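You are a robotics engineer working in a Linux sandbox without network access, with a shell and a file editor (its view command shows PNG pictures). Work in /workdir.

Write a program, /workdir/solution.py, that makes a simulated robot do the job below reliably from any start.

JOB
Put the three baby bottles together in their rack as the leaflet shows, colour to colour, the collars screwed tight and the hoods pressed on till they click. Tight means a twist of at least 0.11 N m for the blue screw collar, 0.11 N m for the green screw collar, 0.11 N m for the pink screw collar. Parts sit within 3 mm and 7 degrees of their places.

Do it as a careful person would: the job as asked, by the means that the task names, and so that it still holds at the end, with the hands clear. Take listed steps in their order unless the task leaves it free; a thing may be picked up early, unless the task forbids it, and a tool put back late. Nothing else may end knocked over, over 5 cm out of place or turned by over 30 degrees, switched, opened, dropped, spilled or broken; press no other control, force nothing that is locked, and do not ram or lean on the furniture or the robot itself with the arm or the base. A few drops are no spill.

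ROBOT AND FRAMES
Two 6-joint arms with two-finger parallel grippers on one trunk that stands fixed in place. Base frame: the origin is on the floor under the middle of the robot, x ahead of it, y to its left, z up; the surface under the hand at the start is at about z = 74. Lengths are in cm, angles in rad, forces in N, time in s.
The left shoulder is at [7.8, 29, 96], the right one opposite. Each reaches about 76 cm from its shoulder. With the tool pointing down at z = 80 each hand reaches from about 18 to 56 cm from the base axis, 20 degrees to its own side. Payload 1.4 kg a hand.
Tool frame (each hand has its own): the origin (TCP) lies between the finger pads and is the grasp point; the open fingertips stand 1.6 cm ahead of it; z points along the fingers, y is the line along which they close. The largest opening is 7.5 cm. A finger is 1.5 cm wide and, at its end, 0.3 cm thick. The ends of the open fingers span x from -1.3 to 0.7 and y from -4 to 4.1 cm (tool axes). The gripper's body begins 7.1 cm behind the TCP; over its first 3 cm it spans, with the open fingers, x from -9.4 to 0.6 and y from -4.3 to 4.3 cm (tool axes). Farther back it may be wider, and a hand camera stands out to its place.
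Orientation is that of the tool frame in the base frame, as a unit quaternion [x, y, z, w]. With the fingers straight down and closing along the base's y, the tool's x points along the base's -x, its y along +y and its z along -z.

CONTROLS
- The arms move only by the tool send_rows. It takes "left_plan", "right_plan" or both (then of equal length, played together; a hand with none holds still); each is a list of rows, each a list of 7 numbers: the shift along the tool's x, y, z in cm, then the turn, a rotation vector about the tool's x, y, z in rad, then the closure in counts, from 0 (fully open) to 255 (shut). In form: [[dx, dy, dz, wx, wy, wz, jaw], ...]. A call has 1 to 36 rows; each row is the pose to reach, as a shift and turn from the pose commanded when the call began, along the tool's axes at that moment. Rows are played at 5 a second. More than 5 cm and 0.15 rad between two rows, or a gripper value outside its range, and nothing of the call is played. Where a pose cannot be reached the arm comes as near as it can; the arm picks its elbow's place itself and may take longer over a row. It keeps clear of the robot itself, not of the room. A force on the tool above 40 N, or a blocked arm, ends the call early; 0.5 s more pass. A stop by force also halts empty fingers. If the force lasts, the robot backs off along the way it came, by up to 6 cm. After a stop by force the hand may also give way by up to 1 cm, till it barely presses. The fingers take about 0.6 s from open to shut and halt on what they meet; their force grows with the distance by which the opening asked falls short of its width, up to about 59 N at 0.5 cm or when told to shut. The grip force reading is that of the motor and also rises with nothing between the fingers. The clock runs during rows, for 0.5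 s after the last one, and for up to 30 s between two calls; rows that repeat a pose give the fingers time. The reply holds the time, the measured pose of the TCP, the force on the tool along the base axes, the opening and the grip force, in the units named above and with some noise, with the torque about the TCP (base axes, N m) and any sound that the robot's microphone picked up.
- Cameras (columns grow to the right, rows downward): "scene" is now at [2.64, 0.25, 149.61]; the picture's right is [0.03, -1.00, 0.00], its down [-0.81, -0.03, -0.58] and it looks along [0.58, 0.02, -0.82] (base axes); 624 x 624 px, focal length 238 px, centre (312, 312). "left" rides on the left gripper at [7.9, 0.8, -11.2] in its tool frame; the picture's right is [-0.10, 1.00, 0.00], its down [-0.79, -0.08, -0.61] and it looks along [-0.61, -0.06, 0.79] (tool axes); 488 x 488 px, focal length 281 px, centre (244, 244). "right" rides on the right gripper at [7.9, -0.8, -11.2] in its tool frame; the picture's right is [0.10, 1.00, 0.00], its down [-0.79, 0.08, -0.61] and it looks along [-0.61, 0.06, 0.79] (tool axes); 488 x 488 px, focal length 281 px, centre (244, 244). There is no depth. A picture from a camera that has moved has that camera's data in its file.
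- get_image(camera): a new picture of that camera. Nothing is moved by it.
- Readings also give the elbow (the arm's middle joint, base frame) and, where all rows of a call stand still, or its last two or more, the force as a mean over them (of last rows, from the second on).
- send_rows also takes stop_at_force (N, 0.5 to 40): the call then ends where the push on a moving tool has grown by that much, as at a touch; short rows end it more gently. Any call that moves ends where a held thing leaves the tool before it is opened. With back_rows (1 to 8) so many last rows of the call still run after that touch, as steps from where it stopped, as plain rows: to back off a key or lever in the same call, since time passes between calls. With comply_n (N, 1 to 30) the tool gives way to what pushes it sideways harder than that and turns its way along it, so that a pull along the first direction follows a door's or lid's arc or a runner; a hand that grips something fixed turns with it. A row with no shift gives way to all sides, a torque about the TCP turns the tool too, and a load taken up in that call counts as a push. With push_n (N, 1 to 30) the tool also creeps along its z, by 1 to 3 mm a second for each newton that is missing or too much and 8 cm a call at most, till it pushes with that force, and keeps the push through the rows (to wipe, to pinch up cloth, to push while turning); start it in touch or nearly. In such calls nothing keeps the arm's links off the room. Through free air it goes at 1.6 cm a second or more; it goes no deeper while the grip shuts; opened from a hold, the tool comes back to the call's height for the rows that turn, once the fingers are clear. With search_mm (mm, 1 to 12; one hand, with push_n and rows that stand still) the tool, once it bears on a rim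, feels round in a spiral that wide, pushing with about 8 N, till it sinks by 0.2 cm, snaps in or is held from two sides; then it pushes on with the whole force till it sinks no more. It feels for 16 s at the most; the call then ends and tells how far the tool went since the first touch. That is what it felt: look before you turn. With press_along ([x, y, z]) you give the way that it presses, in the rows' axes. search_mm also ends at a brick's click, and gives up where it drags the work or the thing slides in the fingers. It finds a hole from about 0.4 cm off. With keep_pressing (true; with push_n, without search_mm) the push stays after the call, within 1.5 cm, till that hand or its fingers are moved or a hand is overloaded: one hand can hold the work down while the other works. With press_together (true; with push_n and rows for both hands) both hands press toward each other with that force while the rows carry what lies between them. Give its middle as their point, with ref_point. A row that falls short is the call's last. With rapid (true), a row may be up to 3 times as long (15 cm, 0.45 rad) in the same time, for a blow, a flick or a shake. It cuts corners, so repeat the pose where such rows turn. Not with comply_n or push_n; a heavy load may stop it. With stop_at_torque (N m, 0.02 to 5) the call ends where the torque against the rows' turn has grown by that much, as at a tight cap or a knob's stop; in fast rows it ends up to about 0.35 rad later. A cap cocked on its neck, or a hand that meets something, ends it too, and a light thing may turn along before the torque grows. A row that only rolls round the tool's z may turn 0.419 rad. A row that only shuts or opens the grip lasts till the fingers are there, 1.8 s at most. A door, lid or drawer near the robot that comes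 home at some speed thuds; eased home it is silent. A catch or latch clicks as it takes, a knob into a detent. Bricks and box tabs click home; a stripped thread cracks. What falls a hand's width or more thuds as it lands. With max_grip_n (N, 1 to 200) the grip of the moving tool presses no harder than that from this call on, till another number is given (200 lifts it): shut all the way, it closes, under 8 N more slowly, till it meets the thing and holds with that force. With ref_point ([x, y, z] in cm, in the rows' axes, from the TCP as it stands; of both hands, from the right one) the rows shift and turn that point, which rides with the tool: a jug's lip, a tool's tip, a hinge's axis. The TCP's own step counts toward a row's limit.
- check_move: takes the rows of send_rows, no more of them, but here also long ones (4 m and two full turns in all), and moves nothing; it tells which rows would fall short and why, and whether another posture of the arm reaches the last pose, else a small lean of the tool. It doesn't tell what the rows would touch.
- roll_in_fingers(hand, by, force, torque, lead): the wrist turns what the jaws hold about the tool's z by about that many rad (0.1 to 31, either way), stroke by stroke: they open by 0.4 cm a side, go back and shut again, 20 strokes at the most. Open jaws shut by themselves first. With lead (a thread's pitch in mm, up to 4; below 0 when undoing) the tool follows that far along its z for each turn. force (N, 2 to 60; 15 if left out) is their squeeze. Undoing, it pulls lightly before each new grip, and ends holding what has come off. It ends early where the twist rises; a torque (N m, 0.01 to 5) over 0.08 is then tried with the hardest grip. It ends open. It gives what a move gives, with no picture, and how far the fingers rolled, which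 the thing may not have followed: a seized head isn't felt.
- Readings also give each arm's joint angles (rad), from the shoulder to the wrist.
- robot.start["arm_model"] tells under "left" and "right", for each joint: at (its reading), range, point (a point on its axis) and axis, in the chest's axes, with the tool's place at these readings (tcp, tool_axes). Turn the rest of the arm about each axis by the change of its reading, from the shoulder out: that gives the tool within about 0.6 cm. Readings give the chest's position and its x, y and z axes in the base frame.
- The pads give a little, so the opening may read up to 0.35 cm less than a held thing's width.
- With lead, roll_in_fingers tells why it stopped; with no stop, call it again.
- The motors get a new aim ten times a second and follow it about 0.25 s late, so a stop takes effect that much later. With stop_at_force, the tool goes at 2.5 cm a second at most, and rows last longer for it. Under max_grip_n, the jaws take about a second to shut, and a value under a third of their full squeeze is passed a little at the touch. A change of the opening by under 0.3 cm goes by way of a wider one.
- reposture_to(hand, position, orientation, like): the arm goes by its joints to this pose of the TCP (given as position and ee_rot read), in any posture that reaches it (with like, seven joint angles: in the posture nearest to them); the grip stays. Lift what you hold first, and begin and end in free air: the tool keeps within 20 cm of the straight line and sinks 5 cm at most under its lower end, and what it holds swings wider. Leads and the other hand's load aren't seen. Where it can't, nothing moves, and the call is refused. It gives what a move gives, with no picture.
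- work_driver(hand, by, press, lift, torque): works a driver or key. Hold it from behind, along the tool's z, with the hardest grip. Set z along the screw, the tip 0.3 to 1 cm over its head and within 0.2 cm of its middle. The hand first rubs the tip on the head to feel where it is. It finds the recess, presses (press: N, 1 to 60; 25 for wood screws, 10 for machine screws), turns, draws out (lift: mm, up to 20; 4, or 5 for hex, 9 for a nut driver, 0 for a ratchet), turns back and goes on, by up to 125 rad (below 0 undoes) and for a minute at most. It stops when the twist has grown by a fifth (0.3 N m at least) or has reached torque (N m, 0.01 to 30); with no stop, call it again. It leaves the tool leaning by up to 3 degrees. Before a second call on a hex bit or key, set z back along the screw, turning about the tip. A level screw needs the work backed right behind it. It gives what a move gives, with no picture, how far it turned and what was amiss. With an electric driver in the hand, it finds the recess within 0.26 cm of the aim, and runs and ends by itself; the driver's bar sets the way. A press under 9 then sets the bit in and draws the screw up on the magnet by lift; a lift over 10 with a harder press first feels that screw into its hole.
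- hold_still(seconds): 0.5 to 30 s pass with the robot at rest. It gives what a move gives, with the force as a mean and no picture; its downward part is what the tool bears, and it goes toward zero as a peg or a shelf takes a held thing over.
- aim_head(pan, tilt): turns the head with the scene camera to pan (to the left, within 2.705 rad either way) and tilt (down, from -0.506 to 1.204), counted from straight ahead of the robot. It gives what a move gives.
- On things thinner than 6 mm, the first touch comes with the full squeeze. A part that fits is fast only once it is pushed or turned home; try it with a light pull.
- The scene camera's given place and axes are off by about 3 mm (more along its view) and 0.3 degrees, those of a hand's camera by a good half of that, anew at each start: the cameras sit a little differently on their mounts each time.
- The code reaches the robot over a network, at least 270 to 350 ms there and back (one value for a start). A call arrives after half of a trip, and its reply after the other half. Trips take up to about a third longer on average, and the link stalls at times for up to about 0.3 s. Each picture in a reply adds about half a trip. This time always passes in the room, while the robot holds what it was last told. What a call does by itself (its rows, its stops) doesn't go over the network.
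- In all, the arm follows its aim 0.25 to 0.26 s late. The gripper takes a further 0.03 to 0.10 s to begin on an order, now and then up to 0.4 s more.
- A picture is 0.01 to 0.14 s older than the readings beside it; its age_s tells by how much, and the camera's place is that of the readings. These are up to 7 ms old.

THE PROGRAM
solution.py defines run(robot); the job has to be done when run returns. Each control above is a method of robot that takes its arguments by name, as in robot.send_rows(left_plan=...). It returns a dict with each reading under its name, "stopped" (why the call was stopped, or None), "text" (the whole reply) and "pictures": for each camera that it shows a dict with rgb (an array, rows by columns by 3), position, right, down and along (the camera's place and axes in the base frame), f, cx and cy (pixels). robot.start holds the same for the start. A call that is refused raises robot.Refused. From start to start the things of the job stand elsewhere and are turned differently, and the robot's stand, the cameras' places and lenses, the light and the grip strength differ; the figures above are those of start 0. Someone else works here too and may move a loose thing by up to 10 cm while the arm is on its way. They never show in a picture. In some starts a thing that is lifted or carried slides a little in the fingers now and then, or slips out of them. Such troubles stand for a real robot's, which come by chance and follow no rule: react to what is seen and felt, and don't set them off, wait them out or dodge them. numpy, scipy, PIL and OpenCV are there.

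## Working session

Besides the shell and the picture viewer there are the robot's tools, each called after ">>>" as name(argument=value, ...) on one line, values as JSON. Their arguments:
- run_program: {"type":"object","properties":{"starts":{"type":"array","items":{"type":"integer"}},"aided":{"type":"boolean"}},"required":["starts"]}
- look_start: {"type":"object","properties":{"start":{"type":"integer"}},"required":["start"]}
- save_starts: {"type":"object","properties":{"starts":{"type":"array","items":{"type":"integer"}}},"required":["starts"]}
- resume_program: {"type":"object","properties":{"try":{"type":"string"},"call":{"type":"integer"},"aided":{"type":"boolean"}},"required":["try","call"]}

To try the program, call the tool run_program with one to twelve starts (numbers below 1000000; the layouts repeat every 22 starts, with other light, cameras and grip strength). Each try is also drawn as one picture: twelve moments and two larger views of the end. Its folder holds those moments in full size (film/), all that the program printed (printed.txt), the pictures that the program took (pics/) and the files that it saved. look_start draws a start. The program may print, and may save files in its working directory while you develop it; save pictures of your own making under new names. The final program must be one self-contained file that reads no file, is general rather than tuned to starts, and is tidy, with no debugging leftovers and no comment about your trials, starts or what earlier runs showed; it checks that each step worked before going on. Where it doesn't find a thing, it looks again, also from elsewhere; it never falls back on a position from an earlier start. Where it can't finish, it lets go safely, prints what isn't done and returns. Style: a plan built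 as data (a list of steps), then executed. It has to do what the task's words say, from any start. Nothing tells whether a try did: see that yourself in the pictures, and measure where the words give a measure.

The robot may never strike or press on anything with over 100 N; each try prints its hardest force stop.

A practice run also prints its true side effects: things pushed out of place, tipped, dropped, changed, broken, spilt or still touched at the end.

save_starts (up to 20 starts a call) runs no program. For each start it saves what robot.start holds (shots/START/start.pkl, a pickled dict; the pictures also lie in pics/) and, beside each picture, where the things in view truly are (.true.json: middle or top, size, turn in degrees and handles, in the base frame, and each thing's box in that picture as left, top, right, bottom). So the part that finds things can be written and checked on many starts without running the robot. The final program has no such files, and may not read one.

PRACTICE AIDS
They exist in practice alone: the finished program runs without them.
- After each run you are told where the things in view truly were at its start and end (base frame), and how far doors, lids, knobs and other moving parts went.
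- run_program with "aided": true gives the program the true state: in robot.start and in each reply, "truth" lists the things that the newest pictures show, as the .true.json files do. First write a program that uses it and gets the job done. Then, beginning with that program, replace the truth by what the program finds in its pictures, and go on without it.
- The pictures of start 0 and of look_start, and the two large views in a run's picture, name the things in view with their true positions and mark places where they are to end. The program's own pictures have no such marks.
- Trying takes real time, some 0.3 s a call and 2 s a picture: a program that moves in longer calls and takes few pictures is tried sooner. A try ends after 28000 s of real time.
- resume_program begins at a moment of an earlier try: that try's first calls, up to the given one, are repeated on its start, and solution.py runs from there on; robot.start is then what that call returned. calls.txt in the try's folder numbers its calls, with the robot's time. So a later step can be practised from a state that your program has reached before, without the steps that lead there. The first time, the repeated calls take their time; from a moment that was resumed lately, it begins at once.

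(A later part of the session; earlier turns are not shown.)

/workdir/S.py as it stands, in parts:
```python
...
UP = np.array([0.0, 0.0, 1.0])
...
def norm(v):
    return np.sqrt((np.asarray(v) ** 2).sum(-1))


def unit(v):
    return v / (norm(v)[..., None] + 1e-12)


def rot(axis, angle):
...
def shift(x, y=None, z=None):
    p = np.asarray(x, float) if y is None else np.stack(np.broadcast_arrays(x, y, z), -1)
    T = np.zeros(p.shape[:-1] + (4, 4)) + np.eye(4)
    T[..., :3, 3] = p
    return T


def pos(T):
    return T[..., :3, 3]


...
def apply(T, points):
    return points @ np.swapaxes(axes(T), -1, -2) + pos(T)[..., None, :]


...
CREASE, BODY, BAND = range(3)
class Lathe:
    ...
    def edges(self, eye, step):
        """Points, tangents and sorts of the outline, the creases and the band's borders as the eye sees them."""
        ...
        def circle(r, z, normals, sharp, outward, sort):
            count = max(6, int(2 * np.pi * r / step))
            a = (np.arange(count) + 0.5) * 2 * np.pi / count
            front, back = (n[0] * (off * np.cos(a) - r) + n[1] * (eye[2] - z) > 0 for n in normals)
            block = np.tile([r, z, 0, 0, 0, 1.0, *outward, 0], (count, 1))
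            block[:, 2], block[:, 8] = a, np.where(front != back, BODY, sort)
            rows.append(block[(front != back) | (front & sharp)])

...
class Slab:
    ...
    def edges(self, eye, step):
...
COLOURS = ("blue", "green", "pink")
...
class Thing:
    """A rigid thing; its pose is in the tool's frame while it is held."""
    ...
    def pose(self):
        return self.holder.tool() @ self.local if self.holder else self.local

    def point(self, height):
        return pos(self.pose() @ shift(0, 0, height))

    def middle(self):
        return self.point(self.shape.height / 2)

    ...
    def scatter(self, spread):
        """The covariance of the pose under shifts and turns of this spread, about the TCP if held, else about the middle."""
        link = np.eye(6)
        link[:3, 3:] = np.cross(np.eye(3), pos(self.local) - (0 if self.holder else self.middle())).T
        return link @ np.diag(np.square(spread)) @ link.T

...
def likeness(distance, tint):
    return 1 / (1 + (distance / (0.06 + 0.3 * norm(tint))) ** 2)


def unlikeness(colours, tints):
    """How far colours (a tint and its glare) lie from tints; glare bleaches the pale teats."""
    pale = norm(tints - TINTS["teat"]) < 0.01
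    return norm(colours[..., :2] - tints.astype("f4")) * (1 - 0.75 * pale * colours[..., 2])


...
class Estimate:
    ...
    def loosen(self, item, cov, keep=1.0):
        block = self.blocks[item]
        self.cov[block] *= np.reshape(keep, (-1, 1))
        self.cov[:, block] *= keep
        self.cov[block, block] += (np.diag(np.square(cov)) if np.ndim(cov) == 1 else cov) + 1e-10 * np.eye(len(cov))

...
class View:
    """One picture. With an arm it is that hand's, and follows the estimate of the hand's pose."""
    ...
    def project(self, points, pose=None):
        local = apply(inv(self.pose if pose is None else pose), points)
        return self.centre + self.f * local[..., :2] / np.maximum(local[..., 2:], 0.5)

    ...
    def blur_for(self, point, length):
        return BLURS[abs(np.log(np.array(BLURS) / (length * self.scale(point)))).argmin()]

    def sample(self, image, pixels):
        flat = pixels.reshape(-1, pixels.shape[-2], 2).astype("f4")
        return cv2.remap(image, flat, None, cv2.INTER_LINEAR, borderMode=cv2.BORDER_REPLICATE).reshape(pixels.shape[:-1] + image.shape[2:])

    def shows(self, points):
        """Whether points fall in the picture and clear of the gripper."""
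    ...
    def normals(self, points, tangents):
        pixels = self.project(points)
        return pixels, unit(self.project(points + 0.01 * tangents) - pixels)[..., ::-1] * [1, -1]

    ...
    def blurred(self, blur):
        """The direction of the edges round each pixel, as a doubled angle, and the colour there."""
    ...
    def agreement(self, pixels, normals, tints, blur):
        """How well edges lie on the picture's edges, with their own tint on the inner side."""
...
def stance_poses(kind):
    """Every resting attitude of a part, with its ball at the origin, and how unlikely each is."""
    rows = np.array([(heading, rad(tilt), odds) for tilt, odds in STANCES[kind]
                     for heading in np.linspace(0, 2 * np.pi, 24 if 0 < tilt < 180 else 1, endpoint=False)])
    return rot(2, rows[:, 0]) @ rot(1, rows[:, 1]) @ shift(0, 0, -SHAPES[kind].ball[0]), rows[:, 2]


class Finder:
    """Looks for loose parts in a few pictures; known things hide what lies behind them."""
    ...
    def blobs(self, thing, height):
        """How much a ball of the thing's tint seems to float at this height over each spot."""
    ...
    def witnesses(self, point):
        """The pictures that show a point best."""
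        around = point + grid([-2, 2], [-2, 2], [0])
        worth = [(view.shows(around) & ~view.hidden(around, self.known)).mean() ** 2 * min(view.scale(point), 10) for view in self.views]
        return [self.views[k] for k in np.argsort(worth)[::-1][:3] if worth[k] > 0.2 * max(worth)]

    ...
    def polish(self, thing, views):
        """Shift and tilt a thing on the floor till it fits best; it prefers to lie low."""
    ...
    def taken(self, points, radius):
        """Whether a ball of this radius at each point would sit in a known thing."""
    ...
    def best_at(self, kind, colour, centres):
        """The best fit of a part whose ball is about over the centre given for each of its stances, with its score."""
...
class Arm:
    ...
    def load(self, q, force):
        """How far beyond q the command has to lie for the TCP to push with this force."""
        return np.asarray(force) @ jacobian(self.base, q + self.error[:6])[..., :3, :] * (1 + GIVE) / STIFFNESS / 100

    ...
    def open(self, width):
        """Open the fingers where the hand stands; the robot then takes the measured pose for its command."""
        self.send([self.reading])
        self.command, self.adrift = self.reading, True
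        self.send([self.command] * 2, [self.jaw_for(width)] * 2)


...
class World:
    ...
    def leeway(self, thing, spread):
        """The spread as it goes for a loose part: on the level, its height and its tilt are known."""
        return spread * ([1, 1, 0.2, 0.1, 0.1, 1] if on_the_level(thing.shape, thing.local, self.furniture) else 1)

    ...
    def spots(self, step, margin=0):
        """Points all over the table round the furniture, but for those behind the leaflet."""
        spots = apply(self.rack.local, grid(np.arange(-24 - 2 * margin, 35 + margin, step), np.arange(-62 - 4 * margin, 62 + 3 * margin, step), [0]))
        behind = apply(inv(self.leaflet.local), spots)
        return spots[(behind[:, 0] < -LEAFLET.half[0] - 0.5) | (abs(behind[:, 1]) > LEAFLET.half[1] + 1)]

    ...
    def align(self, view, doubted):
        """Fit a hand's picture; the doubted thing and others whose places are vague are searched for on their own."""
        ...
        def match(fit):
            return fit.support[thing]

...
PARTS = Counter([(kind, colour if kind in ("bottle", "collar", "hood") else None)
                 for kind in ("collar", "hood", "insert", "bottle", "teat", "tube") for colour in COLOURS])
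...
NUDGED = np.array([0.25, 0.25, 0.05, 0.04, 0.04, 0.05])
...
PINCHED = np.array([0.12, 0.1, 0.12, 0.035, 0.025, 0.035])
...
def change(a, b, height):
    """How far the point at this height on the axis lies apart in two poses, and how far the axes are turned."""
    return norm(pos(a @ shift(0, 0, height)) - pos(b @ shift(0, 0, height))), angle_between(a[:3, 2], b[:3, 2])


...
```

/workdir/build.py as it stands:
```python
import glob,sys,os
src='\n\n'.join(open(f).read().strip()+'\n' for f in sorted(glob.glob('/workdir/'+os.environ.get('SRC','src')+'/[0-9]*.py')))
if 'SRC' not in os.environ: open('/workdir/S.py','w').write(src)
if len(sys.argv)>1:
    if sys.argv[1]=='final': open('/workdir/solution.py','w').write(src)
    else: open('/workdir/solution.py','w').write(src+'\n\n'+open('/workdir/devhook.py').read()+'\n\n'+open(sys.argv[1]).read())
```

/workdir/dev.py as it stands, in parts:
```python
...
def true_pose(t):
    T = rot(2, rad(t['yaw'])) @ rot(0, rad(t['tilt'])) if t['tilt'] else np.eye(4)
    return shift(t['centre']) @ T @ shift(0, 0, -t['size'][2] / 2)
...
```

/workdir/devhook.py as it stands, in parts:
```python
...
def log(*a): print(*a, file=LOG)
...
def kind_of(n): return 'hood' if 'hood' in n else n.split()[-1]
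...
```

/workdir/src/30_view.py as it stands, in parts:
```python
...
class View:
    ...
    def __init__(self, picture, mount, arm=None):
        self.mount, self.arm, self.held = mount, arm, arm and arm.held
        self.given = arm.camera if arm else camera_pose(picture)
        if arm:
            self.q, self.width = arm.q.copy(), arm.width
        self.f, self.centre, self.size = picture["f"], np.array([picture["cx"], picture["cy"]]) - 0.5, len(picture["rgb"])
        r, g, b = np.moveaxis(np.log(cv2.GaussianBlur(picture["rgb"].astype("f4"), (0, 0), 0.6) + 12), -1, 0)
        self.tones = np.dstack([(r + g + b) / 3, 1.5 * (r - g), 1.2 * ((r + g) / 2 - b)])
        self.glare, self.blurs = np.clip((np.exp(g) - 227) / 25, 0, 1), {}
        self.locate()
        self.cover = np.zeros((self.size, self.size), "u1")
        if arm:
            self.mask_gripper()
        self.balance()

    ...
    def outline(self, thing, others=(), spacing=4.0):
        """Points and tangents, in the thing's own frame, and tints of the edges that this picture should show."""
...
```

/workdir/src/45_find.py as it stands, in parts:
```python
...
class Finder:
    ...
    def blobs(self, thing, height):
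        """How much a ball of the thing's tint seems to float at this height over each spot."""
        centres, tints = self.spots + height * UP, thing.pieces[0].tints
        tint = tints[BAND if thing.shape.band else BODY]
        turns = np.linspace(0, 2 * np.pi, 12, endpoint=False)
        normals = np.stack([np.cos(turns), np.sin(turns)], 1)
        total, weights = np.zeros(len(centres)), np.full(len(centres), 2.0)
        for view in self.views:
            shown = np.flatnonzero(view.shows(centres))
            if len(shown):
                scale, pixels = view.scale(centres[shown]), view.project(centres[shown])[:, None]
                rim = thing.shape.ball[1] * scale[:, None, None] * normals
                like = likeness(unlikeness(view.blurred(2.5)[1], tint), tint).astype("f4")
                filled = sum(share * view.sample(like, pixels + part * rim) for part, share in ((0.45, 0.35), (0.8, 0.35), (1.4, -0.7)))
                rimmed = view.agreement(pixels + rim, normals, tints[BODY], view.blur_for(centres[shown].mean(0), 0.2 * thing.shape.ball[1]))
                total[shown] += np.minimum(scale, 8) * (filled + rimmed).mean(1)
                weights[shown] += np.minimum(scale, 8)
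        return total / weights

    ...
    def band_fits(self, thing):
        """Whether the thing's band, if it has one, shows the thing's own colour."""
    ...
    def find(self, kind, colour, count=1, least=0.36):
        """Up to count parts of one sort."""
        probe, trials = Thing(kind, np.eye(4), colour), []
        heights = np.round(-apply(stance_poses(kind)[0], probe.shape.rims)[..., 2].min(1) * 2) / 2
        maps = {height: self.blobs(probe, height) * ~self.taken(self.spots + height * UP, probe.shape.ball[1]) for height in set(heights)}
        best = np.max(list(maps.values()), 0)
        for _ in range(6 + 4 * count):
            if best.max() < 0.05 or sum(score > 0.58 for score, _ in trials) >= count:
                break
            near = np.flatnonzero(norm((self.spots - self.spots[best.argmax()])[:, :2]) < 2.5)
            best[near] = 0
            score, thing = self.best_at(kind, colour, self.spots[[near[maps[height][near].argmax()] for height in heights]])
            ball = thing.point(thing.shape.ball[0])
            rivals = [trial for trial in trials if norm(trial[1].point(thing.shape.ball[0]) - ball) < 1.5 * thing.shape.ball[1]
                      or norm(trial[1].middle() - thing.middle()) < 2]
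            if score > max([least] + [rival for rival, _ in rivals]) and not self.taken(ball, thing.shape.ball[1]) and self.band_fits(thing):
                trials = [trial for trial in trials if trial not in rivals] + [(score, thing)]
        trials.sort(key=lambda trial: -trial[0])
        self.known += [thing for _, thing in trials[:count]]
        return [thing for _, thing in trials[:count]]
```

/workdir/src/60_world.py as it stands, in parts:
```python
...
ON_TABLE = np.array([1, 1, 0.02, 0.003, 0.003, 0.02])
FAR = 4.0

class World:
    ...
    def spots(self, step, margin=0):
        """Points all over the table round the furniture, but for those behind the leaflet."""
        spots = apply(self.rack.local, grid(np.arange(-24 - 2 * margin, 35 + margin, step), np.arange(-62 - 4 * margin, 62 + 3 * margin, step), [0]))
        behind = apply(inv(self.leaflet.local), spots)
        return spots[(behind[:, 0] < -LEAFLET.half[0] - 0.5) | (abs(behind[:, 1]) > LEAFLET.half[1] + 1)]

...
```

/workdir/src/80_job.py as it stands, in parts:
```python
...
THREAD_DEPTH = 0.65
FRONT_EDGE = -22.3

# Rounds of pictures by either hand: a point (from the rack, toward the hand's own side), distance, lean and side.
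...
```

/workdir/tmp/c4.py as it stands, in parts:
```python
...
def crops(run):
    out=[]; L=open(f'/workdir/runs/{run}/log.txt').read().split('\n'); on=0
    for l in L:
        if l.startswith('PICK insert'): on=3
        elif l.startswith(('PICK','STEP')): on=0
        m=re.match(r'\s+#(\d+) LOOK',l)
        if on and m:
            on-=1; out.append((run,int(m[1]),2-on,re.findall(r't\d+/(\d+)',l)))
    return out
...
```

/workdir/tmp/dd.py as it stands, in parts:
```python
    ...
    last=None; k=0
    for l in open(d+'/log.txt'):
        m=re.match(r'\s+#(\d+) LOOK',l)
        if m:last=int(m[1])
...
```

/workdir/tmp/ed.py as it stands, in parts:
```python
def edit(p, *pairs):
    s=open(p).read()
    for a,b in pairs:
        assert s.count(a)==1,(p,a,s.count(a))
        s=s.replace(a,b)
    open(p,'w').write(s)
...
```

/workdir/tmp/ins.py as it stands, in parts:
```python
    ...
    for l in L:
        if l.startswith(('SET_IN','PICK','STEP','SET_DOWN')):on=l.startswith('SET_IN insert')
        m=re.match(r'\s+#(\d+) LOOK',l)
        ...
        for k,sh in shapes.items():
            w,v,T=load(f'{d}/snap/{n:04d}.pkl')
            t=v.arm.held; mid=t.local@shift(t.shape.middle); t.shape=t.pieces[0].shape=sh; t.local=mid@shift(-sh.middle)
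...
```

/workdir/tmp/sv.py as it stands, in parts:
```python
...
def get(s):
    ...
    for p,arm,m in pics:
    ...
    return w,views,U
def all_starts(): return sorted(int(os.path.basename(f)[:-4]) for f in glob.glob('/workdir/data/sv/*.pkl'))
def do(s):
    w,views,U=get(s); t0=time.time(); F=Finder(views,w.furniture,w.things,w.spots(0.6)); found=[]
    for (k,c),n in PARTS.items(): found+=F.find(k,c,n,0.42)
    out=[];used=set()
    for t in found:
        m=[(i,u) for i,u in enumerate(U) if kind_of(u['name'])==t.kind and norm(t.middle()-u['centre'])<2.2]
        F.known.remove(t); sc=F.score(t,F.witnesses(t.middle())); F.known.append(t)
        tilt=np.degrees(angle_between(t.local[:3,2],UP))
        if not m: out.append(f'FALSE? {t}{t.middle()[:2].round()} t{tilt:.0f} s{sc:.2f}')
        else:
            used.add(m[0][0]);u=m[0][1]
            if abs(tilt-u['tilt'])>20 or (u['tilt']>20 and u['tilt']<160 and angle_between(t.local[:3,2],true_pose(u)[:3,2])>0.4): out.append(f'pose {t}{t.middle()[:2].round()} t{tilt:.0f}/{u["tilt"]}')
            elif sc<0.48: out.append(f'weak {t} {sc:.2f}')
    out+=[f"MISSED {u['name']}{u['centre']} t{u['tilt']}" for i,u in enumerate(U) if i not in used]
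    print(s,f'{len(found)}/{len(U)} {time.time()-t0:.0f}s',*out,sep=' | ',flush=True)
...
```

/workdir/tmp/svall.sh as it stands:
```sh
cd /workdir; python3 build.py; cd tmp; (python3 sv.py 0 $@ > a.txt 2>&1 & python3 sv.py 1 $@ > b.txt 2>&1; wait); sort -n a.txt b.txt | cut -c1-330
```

```bash
cd /workdir; python3 - <<'E'
from tmp.ed import *
edit('tmp/sv.py',("        if not m: out","        if not m and t.colour=='pink' and t.kind!='bottle' and sc>0.55: continue\n        if not m: out"))
E
cat > tmp/bl.py <<'E'
from sv import *
def parts(F, thing, height):
    centres, tints = F.spots + height * UP, thing.pieces[0].tints
    tint = tints[BAND if thing.shape.band else BODY]
    turns = np.linspace(0, 2 * np.pi, 12, endpoint=False); normals = np.stack([np.cos(turns), np.sin(turns)], 1)
    tot = np.zeros((len(VAR), len(centres))); weights = np.full(len(centres), 2.0)
    for view in F.views:
        shown = np.flatnonzero(view.shows(centres))
        if len(shown):
            scale, pixels = view.scale(centres[shown]), view.project(centres[shown])[:, None]
            rim = thing.shape.ball[1] * scale[:, None, None] * normals
            like = likeness(unlikeness(view.blurred(2.5)[1], tint), tint).astype("f4")
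            filled = sum(share * view.sample(like, pixels + part * rim) for part, share in ((0.45, 0.35), (0.8, 0.35), (1.4, -0.7)))
            rimmed = view.agreement(pixels + rim, normals, tints[BODY], view.blur_for(centres[shown].mean(0), 0.2 * thing.shape.ball[1]))
            for k, f in enumerate(VAR): tot[k, shown] += np.minimum(scale, 8) * f(filled, rimmed)
            weights[shown] += np.minimum(scale, 8)
    return tot / weights
pm = lambda x: np.minimum(x, np.roll(x, 6, 1))
VAR = [lambda f, r: (f + r).mean(1), lambda f, r: pm(f + r).mean(1), lambda f, r: (f + r).mean(1) - 0.5 * (f + r).std(1), lambda f, r: (0.5 * f + r).mean(1), lambda f, r: pm(0.5 * f + r).mean(1), lambda f, r: (0.5*f + r).mean(1) - 0.5 * (0.5*f + r).std(1)]
def ranks(s):
    w, views, U = get(s); F = Finder(views, w.furniture, w.things, w.spots(0.6)); out = []
    for (kind, colour), n in PARTS.items():
        us = [u for u in U if kind_of(u['name']) == kind and (colour is None or colour in u['name'])]
        things = [Thing(kind, true_pose(u), colour) for u in us]
        if kind in sys.argv[2].split(',') and us:
            probe = Thing(kind, np.eye(4), colour)
            heights = np.round(-apply(stance_poses(kind)[0], probe.shape.rims)[..., 2].min(1) * 2) / 2
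            best = np.max([parts(F, probe, h) * ~F.taken(F.spots + h * UP, probe.shape.ball[1]) for h in set(heights)], 0)
            R = np.full((len(things), len(VAR)), 60); V = np.zeros(R.shape)
            for k, b in enumerate(best):
                false = 0
                for r in range(60):
                    i = b.argmax(); hit = [j for j, t in enumerate(things) if norm((t.point(t.shape.ball[0]) - F.spots[i])[:2]) < 2.2]
                    for j in hit:
                        if R[j, k] == 60: R[j, k] = false; V[j, k] = b[i]
                    false += not hit
                    b[norm((F.spots - F.spots[i])[:, :2]) < 2.5] = -9
            out += [(s, kind, u['centre'], r, v) for u, r, v in zip(us, R, V)]
        F.known += things
    return out
if sys.argv[1] == 'show':
    A = pickle.load(open('bl0.pkl', 'rb')) + pickle.load(open('bl1.pkl', 'rb'))
    for kind in set(a[1] for a in A):
        R = np.array([a[3] for a in A if a[1] == kind]); print(kind, len(R), 'rank>=3', (R >= 3).sum(0), 'rank>=8', (R >= 8).sum(0), '>=15', (R >= 15).sum(0))
        for a in [a for a in A if a[1] == kind and a[3].max() >= 6][:14]: print('   ', a[0], a[2], a[3], a[4])
else: pickle.dump([x for s in all_starts()[int(sys.argv[1])::2] for x in ranks(s)], open(f'bl{sys.argv[1]}.pkl', 'wb'))
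E
cat > tmp/bl.sh <<'E'
cd /workdir; python3 build.py; cd tmp; (python3 bl.py 0 $1 & python3 bl.py 1 $1; wait); python3 bl.py show x
E
time bash tmp/bl.sh teat,tube,bottle 2>&1 | head -60
```

```text
teat 108 rank>=3 [4 8 6 3 8 3] rank>=8 [2 5 2 2 4 2] >=15 [2 3 2 2 3 2]
    10 [28.0, -33.0, 77.1] [7 7 5 6 4 2] [0.35 0.14 0.2  0.31 0.13 0.17]
    55 [36.5, -44.1, 77.1] [49 60 60 21 60 39] [0.21 0.   0.   0.22 0.   0.04]
    55 [45.6, -48.0, 77.1] [44 60 60 21 26 23] [0.22 0.   0.   0.22 0.04 0.06]
    5 [45.0, -27.3, 77.1] [1 6 2 1 6 2] [0.45 0.09 0.21 0.39 0.07 0.18]
    11 [36.5, -44.1, 77.1] [ 0 11  2  0  5  1] [0.47 0.09 0.19 0.42 0.09 0.18]
    25 [27.0, -30.8, 76.8] [2 9 3 1 9 2] [0.42 0.11 0.2  0.35 0.08 0.16]
    31 [42.4, -38.0, 77.1] [ 3 33  7  2 37  5] [0.39 0.04 0.14 0.34 0.02 0.12]
tube 108 rank>=3 [ 8 14 10  7 12  7] rank>=8 [7 7 6 6 7 5] >=15 [5 7 6 5 5 4]
    6 [21.6, 25.0, 75.7] [11 60  6  8 60  5] [0.23 0.   0.1  0.19 0.   0.08]
    22 [36.0, 36.6, 76.0] [19 28 18 16 23 14] [0.27 0.07 0.09 0.22 0.06 0.08]
    22 [33.4, 42.5, 75.3] [60 60 60 60 60 60] [0. 0. 0. 0. 0. 0.]
    1 [64.2, 31.0, 75.3] [60 60 60 50 60 60] [0.   0.   0.   0.14 0.   0.  ]
    1 [45.9, 31.3, 75.7] [10 48 60  5 12  7] [0.28 0.03 0.   0.25 0.06 0.09]
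    28 [21.6, 25.0, 75.7] [60 60 60 60 60 60] [0. 0. 0. 0. 0. 0.]
    50 [21.6, 25.0, 75.7] [60 15 60 60 13 60] [0.   0.05 0.   0.   0.04 0.  ]
bottle 108 rank>=3 [40 76 64 85 92 88] rank>=8 [ 7 30 19 18 53 33] >=15 [ 1 10  3  3 28  8]
    0 [76.5, 29.6, 78.9] [ 6  9  7  7 19  7] [0.29 0.14 0.16 0.26 0.11 0.15]
    2 [33.5, 28.1, 79.7] [ 6 16 10  6 24 10] [0.3  0.11 0.15 0.28 0.08 0.14]
    2 [44.1, 22.9, 79.7] [ 1 14  7  4 24 11] [0.35 0.11 0.17 0.28 0.07 0.12]
    4 [29.1, 40.4, 79.7] [2 9 3 2 9 2] [0.37 0.12 0.22 0.37 0.12 0.23]
    4 [66.2, 42.9, 78.9] [ 5 27 12  8 60 45] [0.28 0.05 0.1  0.2  0.   0.03]
    6 [28.9, -0.3, 78.9] [1 5 3 3 8 5] [0.35 0.14 0.21 0.26 0.1  0.15]
    8 [41.1, 51.2, 79.7] [ 2  6  4  5 10  7] [0.39 0.2  0.24 0.31 0.15 0.18]
    8 [61.8, 21.9, 78.9] [ 7 29 11 32 60 27] [0.26 0.05 0.12 0.16 0.   0.06]
    10 [56.3, 46.7, 78.9] [4 6 5 7 5 5] [0.36 0.17 0.22 0.29 0.18 0.19]
    10 [49.8, 19.9, 79.7] [3 4 4 7 5 7] [0.33 0.17 0.21 0.26 0.15 0.16]
    10 [28.6, 31.5, 79.7] [ 8 13  9  9  9  9] [0.25 0.09 0.13 0.22 0.13 0.15]
    12 [71.4, 20.9, 76.5] [ 1 13 26 17 40 28] [0.36 0.11 0.07 0.19 0.04 0.06]
    14 [61.5, 48.5, 78.9] [13 21 12  5 10  6] [0.23 0.1  0.14 0.27 0.13 0.17]
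    14 [33.9, 3.5, 78.9] [ 1  5  4  7 10  8] [0.32 0.16 0.19 0.24 0.12 0.14]
real	1m35.234s
user	3m4.840s
sys	0m2.860s
```

```bash
cd /workdir; python3 - <<'E'
from tmp.ed import *
edit('src/30_view.py',("np.clip((np.exp(g) - 227) / 25, 0, 1)","np.clip((np.exp(b) - 207) / 30, 0, 1)"))
E
bash tmp/bl.sh teat | head; cat > tmp/sv2.py <<'E'
from sv import *
ims=[]
for a in sys.argv[1:]:
    s,x,y=map(float,a.split(',')); w,views,U=get(int(s)); u=min(U,key=lambda u:norm(np.array(u['centre'][:2])-[x,y])); k=kind_of(u['name'])
    col=next((c for c in COLOURS if c in u['name']),None); th=Thing(k,true_pose(u),col); F=Finder(views,w.furniture,w.things,w.spots(.6)); c=th.point(th.shape.ball[0])
    sc,found=F.best_at(k,col,np.tile(c,(len(stance_poses(k)[0]),1)))
    print(s,u['name'],u['centre'],u['tilt'],u['yaw'],'ball',c,'rack',pos(w.rack.local),'taken',F.taken(c,th.shape.ball[1]),'spot',norm((F.spots-c)[:,:2]).min().round(2),'best_at %.2f'%sc,found.middle(),found.local[:3,2],th.local[:3,2])
    row=[]
    for v in F.witnesses(th.middle()):
        p=v.project(th.middle()[None])[0];h=7*v.scale(c);kk=130/h
        im=cv2.warpAffine(v.rgb[...,::-1].copy(),np.array([[kk,0,130-kk*p[0]],[0,kk,130-kk*p[1]]]),(260,260),flags=cv2.INTER_CUBIC)
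        P=v.outline(found,F.known)[0]
        if len(P):
            for q in (v.project(apply(found.local,P))-p)*kk+130: cv2.circle(im,tuple(q.astype(int)),1,(0,0,255))
        row.append(im)
    ims.append(np.hstack(row+[np.zeros((260,260,3),'u1')]*(3-len(row))))
cv2.imwrite('m.png',np.vstack(ims))
E
cd tmp; python3 sv2.py 22,36,36.6 22,33.4,42.5 1,64,31 28,21.6,25
```

```text
teat 108 rank>=3 [ 5  9  7  3 10  3] rank>=8 [2 5 3 2 4 2] >=15 [2 3 2 1 1 1]
    10 [28.0, -33.0, 77.1] [7 7 5 6 4 2] [0.35 0.13 0.2  0.3  0.13 0.17]
    55 [36.5, -44.1, 77.1] [25 60 39  9 10  7] [0.25 0.   0.05 0.28 0.07 0.11]
    55 [45.6, -48.0, 77.1] [56 60 60 19 11 24] [0.21 0.   0.   0.22 0.06 0.06]
    5 [45.0, -27.3, 77.1] [1 6 2 1 6 2] [0.45 0.09 0.21 0.39 0.07 0.18]
    11 [36.5, -44.1, 77.1] [0 9 2 0 4 1] [0.48 0.11 0.2  0.43 0.1  0.19]
    25 [27.0, -30.8, 76.8] [2 9 3 1 9 2] [0.42 0.11 0.2  0.35 0.08 0.16]
    31 [42.4, -38.0, 77.1] [ 3 16  9  2 31  8] [0.39 0.06 0.13 0.34 0.03 0.11]
22.0 vent tube [36.0, 36.6, 76.0] 79 159.0 ball [36.98 39.17 76.53] rack [51.13 -2.28 74.  ] taken False spot 0.31 best_at 0.54 [35.82 36.4  76.09] [0.27 0.96 0.02] [0.35 0.92 0.19]
22.0 vent tube [33.4, 42.5, 75.3] 78 111.0 ball [35.96 43.48 75.88] rack [51.13 -2.28 74.  ] taken False spot 0.34 best_at 0.25 [33.09 43.04 75.32] [0.9  0.39 0.2 ] [0.91 0.35 0.21]
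1.0 vent tube [64.2, 31.0, 75.3] 78 21.0 ball [65.18 28.44 75.88] rack [ 51.13 -12.07  74.  ] taken False spot 0.2 best_at 0.32 [64.22 31.4  75.32] [ 0.22 -0.96  0.2 ] [ 0.35 -0.91  0.21]
28.0 vent tube [21.6, 25.0, 75.7] 84 132.0 ball [23.67 26.86 75.99] rack [41.41 -2.51 74.  ] taken False spot 0.23 best_at 0.18 [22.23 24.26 75.3 ] [-0.21  0.96  0.2 ] [0.74 0.67 0.1 ]
```

View /workdir/tmp/m.png

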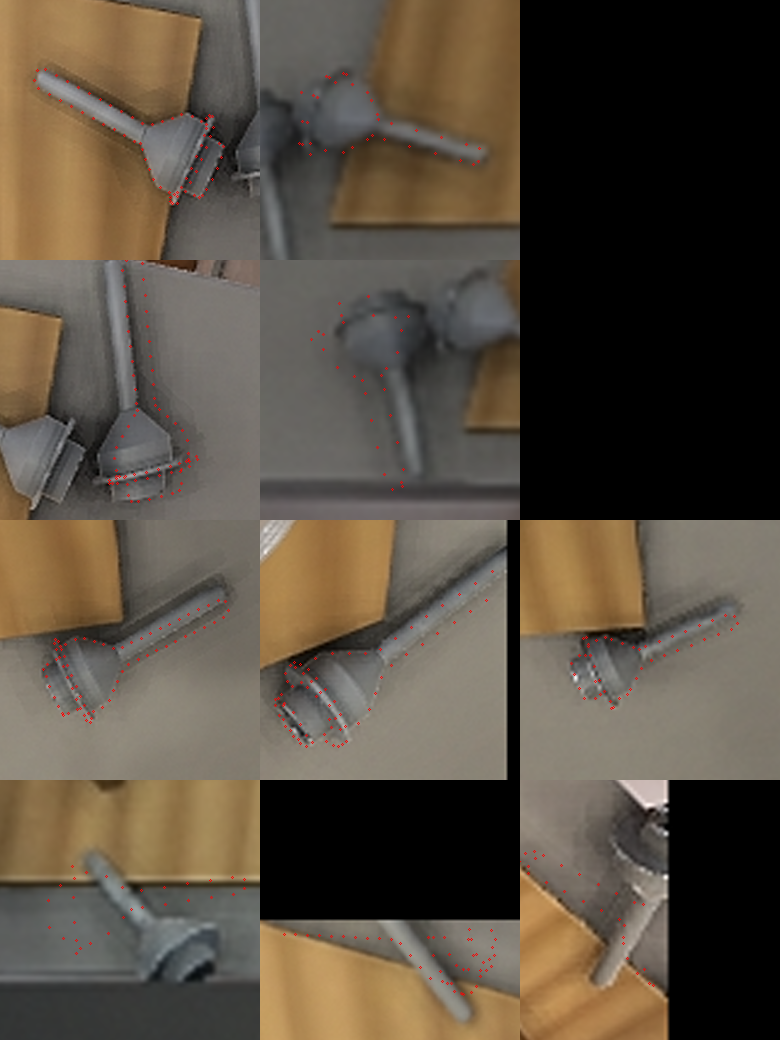

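```bash
cd /workdir; cat > tmp/sv3.py <<'E'
from sv import *
kind=sys.argv[2]; rows=[]
for s in all_starts()[int(sys.argv[1])::2]:
    w,views,U=get(s); F=Finder(views,w.furniture,w.things,w.spots(.6))
    T=[Thing(kind_of(u['name']),true_pose(u),next((c for c in COLOURS if c in u['name']),None)) for u in U]
    for th in T:
        if th.kind!=kind: continue
        F.known=list(w.things)+[t for t in T if list(PARTS).index((t.kind,t.colour))<list(PARTS).index((th.kind,th.colour))]
        c=th.point(th.shape.ball[0]); true=th.local.copy(); V=F.witnesses(th.middle())
        t0=time.time();sc,found=F.best_at(kind,th.colour,np.tile(c+[.3,-.3,0],(len(stance_poses(kind)[0]),1)));dt=time.time()-t0
        s2=max(F.polish(th,V),F.polish(th,V))
        apart,turned=change(found.local,true,th.shape.height/2)
        rows.append((s,c[:2].round(),round(sc,2),round(s2,2),round(apart,1),round(np.degrees(turned)),round(dt,1)))
for r in rows:
    if r[2]<0.45 or r[3]-r[2]>0.07 or r[5]>20: print(*r)
print('mean',np.mean([r[2:] for r in rows],0))
E
cat > tmp/sv3.sh <<'E'
cd /workdir; python3 build.py; cd tmp; (python3 sv3.py 0 $1 > a.txt 2>&1 & python3 sv3.py 1 $1 >b.txt 2>&1; wait); sort -n a.txt b.txt | paste -sd'|'
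E
time bash tmp/sv3.sh tube; bash tmp/sv3.sh bottle
```

```text
mean [0.56 0.57 0.6  7.72 0.46]|mean [0.58 0.57 0.48 6.22 0.44]|1 [48. 33.] 0.38 0.38 0.6 4 0.3|1 [65. 28.] 0.31 0.32 0.3 8 0.5|6 [24. 27.] 0.2 0.12 5.8 136 0.6|7 [60. 12.] 0.44 0.42 0.5 2 0.6|10 [28. 13.] 0.62 0.63 0.2 45 0.4|15 [53. 21.] 0.67 0.66 0.7 26 0.6|22 [36. 43.] 0.25 0.25 0.6 3 0.4|28 [24. 27.] 0.18 0.12 5.1 138 0.7|36 [55.  3.] 0.42 0.44 0.5 11 0.5|50 [24. 27.] 0.16 0.12 5.2 103 0.7
mean [ 0.58  0.57  0.37 16.69  0.45]|mean [ 0.6   0.58  0.5  16.72  0.48]|7 [72. 36.] 0.51 0.39 0.5 180 0.7|11 [67. 19.] 0.67 0.44 0.4 178 0.6|12 [72. 21.] 0.47 0.39 0.3 180 0.5|15 [72. 27.] 0.59 0.44 0.8 180 0.6|17 [33. 42.] 0.69 0.55 0.5 179 0.2|20 [71. 39.] 0.62 0.42 0.5 180 0.4|29 [72. 36.] 0.58 0.43 0.9 179 0.5|33 [67. 19.] 0.54 0.4 0.7 180 0.7|34 [72. 21.] 0.68 0.46 0.4 180 0.7|55 [67. 19.] 0.64 0.44 0.3 179 0.5|63 [52. 52.] 0.44 0.44 0.6 0 0.5
real	0m37.374s
user	1m12.438s
sys	0m0.457s
```

```bash
cd /workdir; cat > tmp/sv4.py <<'E'
from sv import *
import S
kind=sys.argv[2]; mode=sys.argv[3]
def agreement(self, pixels, normals, tints, blur):
    field, colours = self.blurred(blur)
    found = self.sample(field, pixels)
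    nx, ny = normals[..., 0], normals[..., 1]
    aligned = (nx * nx - ny * ny) * found[..., 0] + 2 * nx * ny * found[..., 1]
    outside, inside = (unlikeness(self.sample(colours, pixels + way * (0.5 + blur) * normals), tints) for way in (1, -1))
    tinted = np.tanh((outside - inside) / 0.06) * likeness(inside, tints)
    weak = norm(tints) < 0.2
    if mode=='b': tinted=np.where(weak,np.maximum(tinted,0),tinted)
    if mode=='c': tinted=np.where(weak,np.maximum(tinted,0.5*aligned*likeness(inside,1.5*tints)),tinted)
    if mode=='d': tinted=np.where(weak,0.5*tinted+0.6*aligned*likeness(inside,2*tints),tinted)
    return np.where(tints.any(-1), 0.6 * (aligned + tinted), aligned) * ((pixels > 0) & (pixels < self.size)).all(-1)
View.agreement=agreement
rows=[]
for s in [1,22,7,36,8,14,17,24,29,55,0,10,63,21,12,34][int(sys.argv[1])::2]:
    w,views,U=get(s); F=Finder(views,w.furniture,w.things,w.spots(.6))
    T=[Thing(kind_of(u['name']),true_pose(u),next((c for c in COLOURS if c in u['name']),None)) for u in U]
    F.known+= [t for t in T if t.kind!=kind]; mine=[t for t in T if t.kind==kind]
    probe=mine[0]; heights=np.round(-apply(stance_poses(kind)[0],probe.shape.rims)[...,2].min(1)*2)/2
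    maps={h:F.blobs(probe,h)*~F.taken(F.spots+h*UP,probe.shape.ball[1]) for h in set(heights)}; best=np.max(list(maps.values()),0)
    good=[(0,-1)]*len(mine); bad=[]
    for k in range(30):
        near=np.flatnonzero(norm((F.spots-F.spots[best.argmax()])[:,:2])<2.5); best[near]=0
        sc,th=F.best_at(kind,None,F.spots[[near[maps[h][near].argmax()] for h in heights]])
        d=[norm(th.middle()-t.middle()) for t in mine]; db=[norm(th.point(th.shape.ball[0])-t.point(t.shape.ball[0])) for t in mine]
        if min(d)<1.5: i=np.argmin(d); good[i]=max(good[i],(round(sc,2),k))
        elif min(d)>2 and min(db)>2.7 and not F.taken(th.point(th.shape.ball[0]),th.shape.ball[1]): bad.append(round(sc,2))
    print(s,*[f'{a:.2f}@{b}' for a,b in sorted(good)],'bad',*sorted(bad)[-2:],flush=True)
E
cd tmp; for m in a b c d; do (python3 sv4.py 0 tube $m > a.txt 2>&1 & python3 sv4.py 1 tube $m >b.txt 2>&1; wait); sort -n a.txt b.txt > r$m.txt; done; paste -d'|' ra.txt rb.txt rc.txt rd.txt
```

```text
0 0.59@1 0.63@3 0.65@0 bad 0.25 0.31|0 0.58@1 0.63@3 0.65@0 bad 0.26 0.31|0 0.59@1 0.63@3 0.65@0 bad 0.27 0.34|0 0.58@1 0.60@2 0.66@0 bad 0.24 0.33
1 0.32@7 0.38@11 0.60@0 bad 0.25 0.28|1 0.35@29 0.44@7 0.61@0 bad 0.28 0.3|1 0.34@7 0.46@5 0.63@0 bad 0.27 0.31|1 0.00@-1 0.44@6 0.62@0 bad 0.25 0.28
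7 0.44@7 0.61@1 0.68@4 bad 0.25 0.28|7 0.50@14 0.61@1 0.69@0 bad 0.26 0.29|7 0.50@13 0.62@1 0.69@0 bad 0.25 0.29|7 0.41@2 0.57@1 0.69@0 bad 0.23 0.3
8 0.55@15 0.55@19 0.64@0 bad 0.25 0.27|8 0.55@10 0.55@13 0.64@0 bad 0.25 0.26|8 0.56@14 0.56@21 0.64@0 bad 0.26 0.27|8 0.54@1 0.58@2 0.66@0 bad 0.27 0.28
10 0.57@3 0.62@1 0.62@2 bad 0.31 0.34|10 0.58@3 0.62@1 0.63@2 bad 0.33 0.33|10 0.58@3 0.62@1 0.63@2 bad 0.28 0.34|10 0.56@5 0.61@2 0.63@1 bad 0.25 0.33
12 0.50@2 0.54@1 0.56@0 bad 0.2 0.35|12 0.50@2 0.54@1 0.56@0 bad 0.23 0.35|12 0.50@2 0.54@1 0.56@0 bad 0.22 0.35|12 0.49@1 0.52@2 0.58@0 bad 0.25 0.35
14 0.46@2 0.58@0 0.63@1 bad 0.24 0.25|14 0.47@2 0.58@0 0.63@11 bad 0.25 0.25|14 0.48@2 0.56@0 0.63@1 bad 0.22 0.26|14 0.45@2 0.56@0 0.62@7 bad 0.2 0.24
17 0.47@18 0.52@0 0.60@1 bad 0.28 0.29|17 0.47@16 0.52@0 0.60@1 bad 0.28 0.32|17 0.47@15 0.54@0 0.60@1 bad 0.29 0.31|17 0.44@2 0.49@0 0.60@1 bad 0.3 0.31
21 0.53@1 0.63@2 0.66@0 bad 0.28 0.29|21 0.54@2 0.64@1 0.66@0 bad 0.29 0.29|21 0.54@2 0.64@1 0.66@0 bad 0.28 0.29|21 0.51@2 0.65@1 0.67@0 bad 0.26 0.26
22 0.18@6 0.53@20 0.63@0 bad 0.4 0.44|22 0.19@6 0.56@15 0.64@0 bad 0.44 0.46|22 0.23@6 0.59@15 0.65@0 bad 0.41 0.44|22 0.18@5 0.58@15 0.64@0 bad 0.38 0.42
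24 0.44@3 0.56@1 0.57@2 bad 0.25 0.27|24 0.44@3 0.56@1 0.57@2 bad 0.25 0.28|24 0.45@3 0.57@1 0.58@2 bad 0.25 0.28|24 0.44@4 0.53@29 0.55@1 bad 0.23 0.28
29 0.46@18 0.66@2 0.71@0 bad 0.29 0.32|29 0.47@2 0.66@1 0.71@0 bad 0.3 0.31|29 0.47@20 0.66@1 0.71@0 bad 0.22 0.31|29 0.43@28 0.61@2 0.72@0 bad 0.22 0.33
34 0.61@22 0.62@0 0.66@2 bad 0.27 0.28|34 0.61@1 0.62@0 0.66@2 bad 0.24 0.32|34 0.62@0 0.62@1 0.66@2 bad 0.24 0.29|34 0.60@1 0.62@2 0.64@0 bad 0.25 0.34
36 0.44@2 0.61@0 0.65@8 bad 0.26 0.33|36 0.45@15 0.61@0 0.65@9 bad 0.26 0.34|36 0.46@15 0.61@0 0.65@8 bad 0.27 0.33|36 0.44@2 0.61@0 0.64@8 bad 0.31 0.36
55 0.55@3 0.63@0 0.68@2 bad 0.24 0.28|55 0.57@3 0.63@0 0.68@1 bad 0.24 0.26|55 0.59@3 0.63@0 0.68@1 bad 0.27 0.29|55 0.59@2 0.65@0 0.66@1 bad 0.27 0.27
63 0.54@2 0.59@1 0.63@0 bad 0.26 0.28|63 0.54@2 0.59@1 0.63@0 bad 0.27 0.27|63 0.54@2 0.59@1 0.63@0 bad 0.26 0.29|63 0.50@3 0.57@1 0.62@0 bad 0.24 0.28
```

```bash
cd /workdir; python3 - <<'E'
from tmp.ed import *
edit('src/30_view.py',("tinted = np.tanh((outside - inside) / 0.06) * likeness(inside, tints)","tinted = np.maximum(np.tanh((outside - inside) / 0.06), -1.0 * (norm(tints) > 0.2)) * likeness(inside, tints)"))
edit('src/45_find.py',("(filled + rimmed).mean(1)","(filled * (1 if thing.shape.band else 0.5) + rimmed).mean(1)"),
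("range(6 + 4 * count)","range(12 + 8 * count)"),("score > 0.58 for","score > 0.55 for"),
("""            if score > max([least] + [rival for rival, _ in rivals]) and not self.taken(ball, thing.shape.ball[1]) and self.band_fits(thing):
""","""            free = norm((self.spots - ball)[:, :2]).min() < 1 and not self.taken(ball, thing.shape.ball[1])
            if score > max([least] + [rival for rival, _ in rivals]) and free and self.band_fits(thing):
"""))
edit('src/60_world.py',("np.arange(-24 - 2 * margin, 35 + margin, step)","np.arange(FRONT_EDGE - 1.6 * margin, 35 + margin, step)"),("FAR = 4.0","FRONT_EDGE, FAR = -22.3, 4.0"))
edit('src/80_job.py',("FRONT_EDGE = -22.3\n",""))
edit('tmp/sv.py',("(u['tilt']>20 and u['tilt']<160 and","(t.kind!='bottle' and u['tilt']>20 and u['tilt']<160 and"))
E
time timeout 570 bash tmp/svall.sh 1 3 5 6 7 10 11 21 22 23 24 28 34 36 50 55 63 29
```

```text
1 | 17/16 30s | weak tube 0.43 | MISSED vent tube[64.2, 31.0, 75.3] t78
3 | 17/16 33s | MISSED bottle teat[27.0, -30.8, 76.8] t16
5 | 18/16 26s
6 | 17/17 29s | MISSED vent tube[21.6, 25.0, 75.7] t84
7 | 18/16 37s | pose insert[62. 45.] t0/180 | weak tube 0.40
10 | 18/16 23s | pose tube[28. 10.] t78/78
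11 | 18/17 15s
21 | 18/16 45s | weak teat 0.33
22 | 17/16 35s | MISSED vent tube[33.4, 42.5, 75.3] t78
23 | 18/16 14s
24 | 18/16 28s | weak tube 0.45
28 | 17/17 39s | MISSED vent tube[21.6, 25.0, 75.7] t84
29 | 18/16 28s | weak tube 0.45
34 | 18/16 17s
36 | 18/16 27s | weak tube 0.45
50 | 18/17 24s | pose insert[21. 35.] t180/0 | pose tube[22. 25.] t85/84
55 | 18/17 32s | pose insert[58. 13.] t72/0 | weak teat 0.46 | weak teat 0.43
63 | 18/16 31s | weak pink bottle 0.44
real	4m33.195s
user	8m31.598s
sys	0m2.354s
```

```bash
cd /workdir; cat > tmp/fl.py <<'E'
from dev import *
import re
for d in sorted(glob.glob('/workdir/runs/03[04]_*'))[int(sys.argv[1])::2]:
    on=0;ns=[]
    for l in open(d+'/log.txt'):
        if l.startswith(('SET_IN','PICK','STEP','SET_DOWN')):on=3*l.startswith('PICK insert')
        m=re.match(r'\s+#(\d+) LOOK',l)
        if m and on: ns.append((int(m[1]),4-on));on-=1
    for n,stage in ns[:12]:
        res=[]
        for wrong in (0,1):
            try: w,v,T=load(f'{d}/snap/{n:04d}.pkl')
            except Exception: break
            t=v.arm.held or min([t for t in w.things if t.kind=='insert'],key=lambda t:norm(t.middle()-pos(v.tool)))
            tr=[x for x in T or [] if 'insert' in x['name'] and norm(t.middle()-x['centre'])<1.5]
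            if not tr or 30<tr[0]['tilt']<150 or t.kind!='insert': break
            if (t.pose()[2,2]>0)!=(tr[0]['tilt']<90) ^ bool(wrong) if False else ((t.pose()[2,2]>0)==(tr[0]['tilt']<90))==bool(wrong): t.local=t.local@shift(0,0,1.7)@rot(0,np.pi)
            w.estimate.loosen(t,t.scatter(PINCHED if t.holder else w.leeway(t,NUDGED)))
            fit=w.align(v,t); P,Tn,C=fit.edges(t)
            if len(P)<6: break
            px,nn=v.normals(P,Tn); res.append((fit.support[t],v.agreement(px,nn,C,1.3).mean()))
        if len(res)==2: print(d[-2:],n,stage,'ang %3.0f'%np.degrees(np.arccos(abs(unit(t.middle()-v.eye)@t.pose()[:3,2]))),'sup %.2f %.2f'%(res[0][0],res[1][0]),'agr %.2f %.2f'%(res[0][1],res[1][1]),'t',tr[0]['tilt'])
E
cd tmp; (python3 fl.py 0 > a.txt 2>&1 & python3 fl.py 1 >b.txt 2>&1; wait); cat a.txt b.txt > c.txt; python3 - <<'E'
import numpy as np
R=[l.split() for l in open('c.txt') if 'ang' in l]; print(len(R), [l for l in open('c.txt') if 'ang' not in l][:5])
A=np.array([[float(r[k]) for k in (2,4,6,7,9,10,12)] for r in R])
for st in (1,2,3):
  for lo,hi in((0,15),(15,25),(25,35),(35,50),(50,90)):
    B=A[(A[:,0]==st)&(A[:,1]>=lo)&(A[:,1]<hi)]
    if len(B): print(st,lo,hi,len(B),'right sup',np.percentile(B[:,2],[0,50]).round(2),'wrong',np.percentile(B[:,3],[50,100]).round(2),'dsup',np.percentile(B[:,2]-B[:,3],[0,10,50]).round(2),'dagr',np.percentile(B[:,4]-B[:,5],[0,10,50]).round(2))
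for r in R:
    if float(r[12])>90: print(*r)
E
```

```text
128 []
1 0 15 3 right sup [0.84 0.84] wrong [0.94 0.97] dsup [-0.13 -0.12 -0.1 ] dagr [-0.01 -0.    0.02]
1 25 35 4 right sup [0.73 0.9 ] wrong [0.5  0.63] dsup [0.23 0.26 0.36] dagr [-0.04  0.06  0.3 ]
1 35 50 24 right sup [0.81 0.91] wrong [0.49 0.64] dsup [0.29 0.34 0.44] dagr [0.13 0.26 0.3 ]
1 50 90 15 right sup [0.87 0.94] wrong [0.44 0.65] dsup [0.3  0.31 0.47] dagr [0.19 0.22 0.24]
2 0 15 1 right sup [0.88 0.88] wrong [0.32 0.32] dsup [0.56 0.56 0.56] dagr [0.31 0.31 0.31]
2 35 50 19 right sup [0.77 0.93] wrong [0.48 0.73] dsup [0.19 0.33 0.43] dagr [-0.05  0.21  0.3 ]
2 50 90 23 right sup [0.6  0.91] wrong [0.46 0.63] dsup [0.14 0.33 0.44] dagr [0.17 0.21 0.27]
3 15 25 1 right sup [0.84 0.84] wrong [0.41 0.41] dsup [0.43 0.43 0.43] dagr [0.28 0.28 0.28]
3 35 50 19 right sup [0.84 0.92] wrong [0.44 0.64] dsup [0.3  0.37 0.47] dagr [0.09 0.23 0.29]
3 50 90 19 right sup [0.87 0.94] wrong [0.48 0.58] dsup [0.32 0.39 0.46] dagr [0.19 0.21 0.26]
33 225 1 ang 42 sup 0.96 0.64 agr 0.80 0.67 t 180
33 227 2 ang 46 sup 0.95 0.65 agr 0.78 0.60 t 180
33 233 3 ang 46 sup 0.93 0.59 agr 0.73 0.52 t 179
33 428 1 ang 33 sup 0.96 0.63 agr 0.59 0.63 t 180
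33 430 2 ang 36 sup 0.92 0.73 agr 0.60 0.65 t 180
33 436 3 ang 37 sup 0.94 0.64 agr 0.74 0.65 t 179
55 276 1 ang 5 sup 0.84 0.97 agr 0.95 0.96 t 180
55 278 1 ang 75 sup 0.94 0.61 agr 0.73 0.52 t 180
55 280 1 ang 6 sup 0.84 0.94 agr 0.92 0.90 t 180
55 282 1 ang 74 sup 0.87 0.57 agr 0.71 0.47 t 180
```

```bash
cd /workdir; grep -n "come tight" runs/03*/log.txt | cut -c1-120; grep -n "STEP screw" runs/034_start63/log.txt | cut -c1-60; grep -h "robot's body" runs/03*/log.txt | cut -c1-260 | head -5;  grep -c "robot's body" runs/03*/log.txt | grep -v ":0"
```

```text
runs/034_start63/log.txt:917:TROUBLE screw collar blue the blue collar does not come tight
845:STEP screw collar blue #612 t=953.0 cpu=115
921:STEP screw collar blue #732 t=1215.6 cpu=120
948:STEP screw collar green #774 t=1304.8 cpu=122
1001:STEP screw collar pink #857 t=1471.6 cpu=126
  #36 t=89.8 !!  left hand out of reach, approached as far as the arm can: row 4 (row 4: the arm would meet the robot's body; short by 0.6 cm and 0.14 rad)
runs/034_start22/log.txt:1
```

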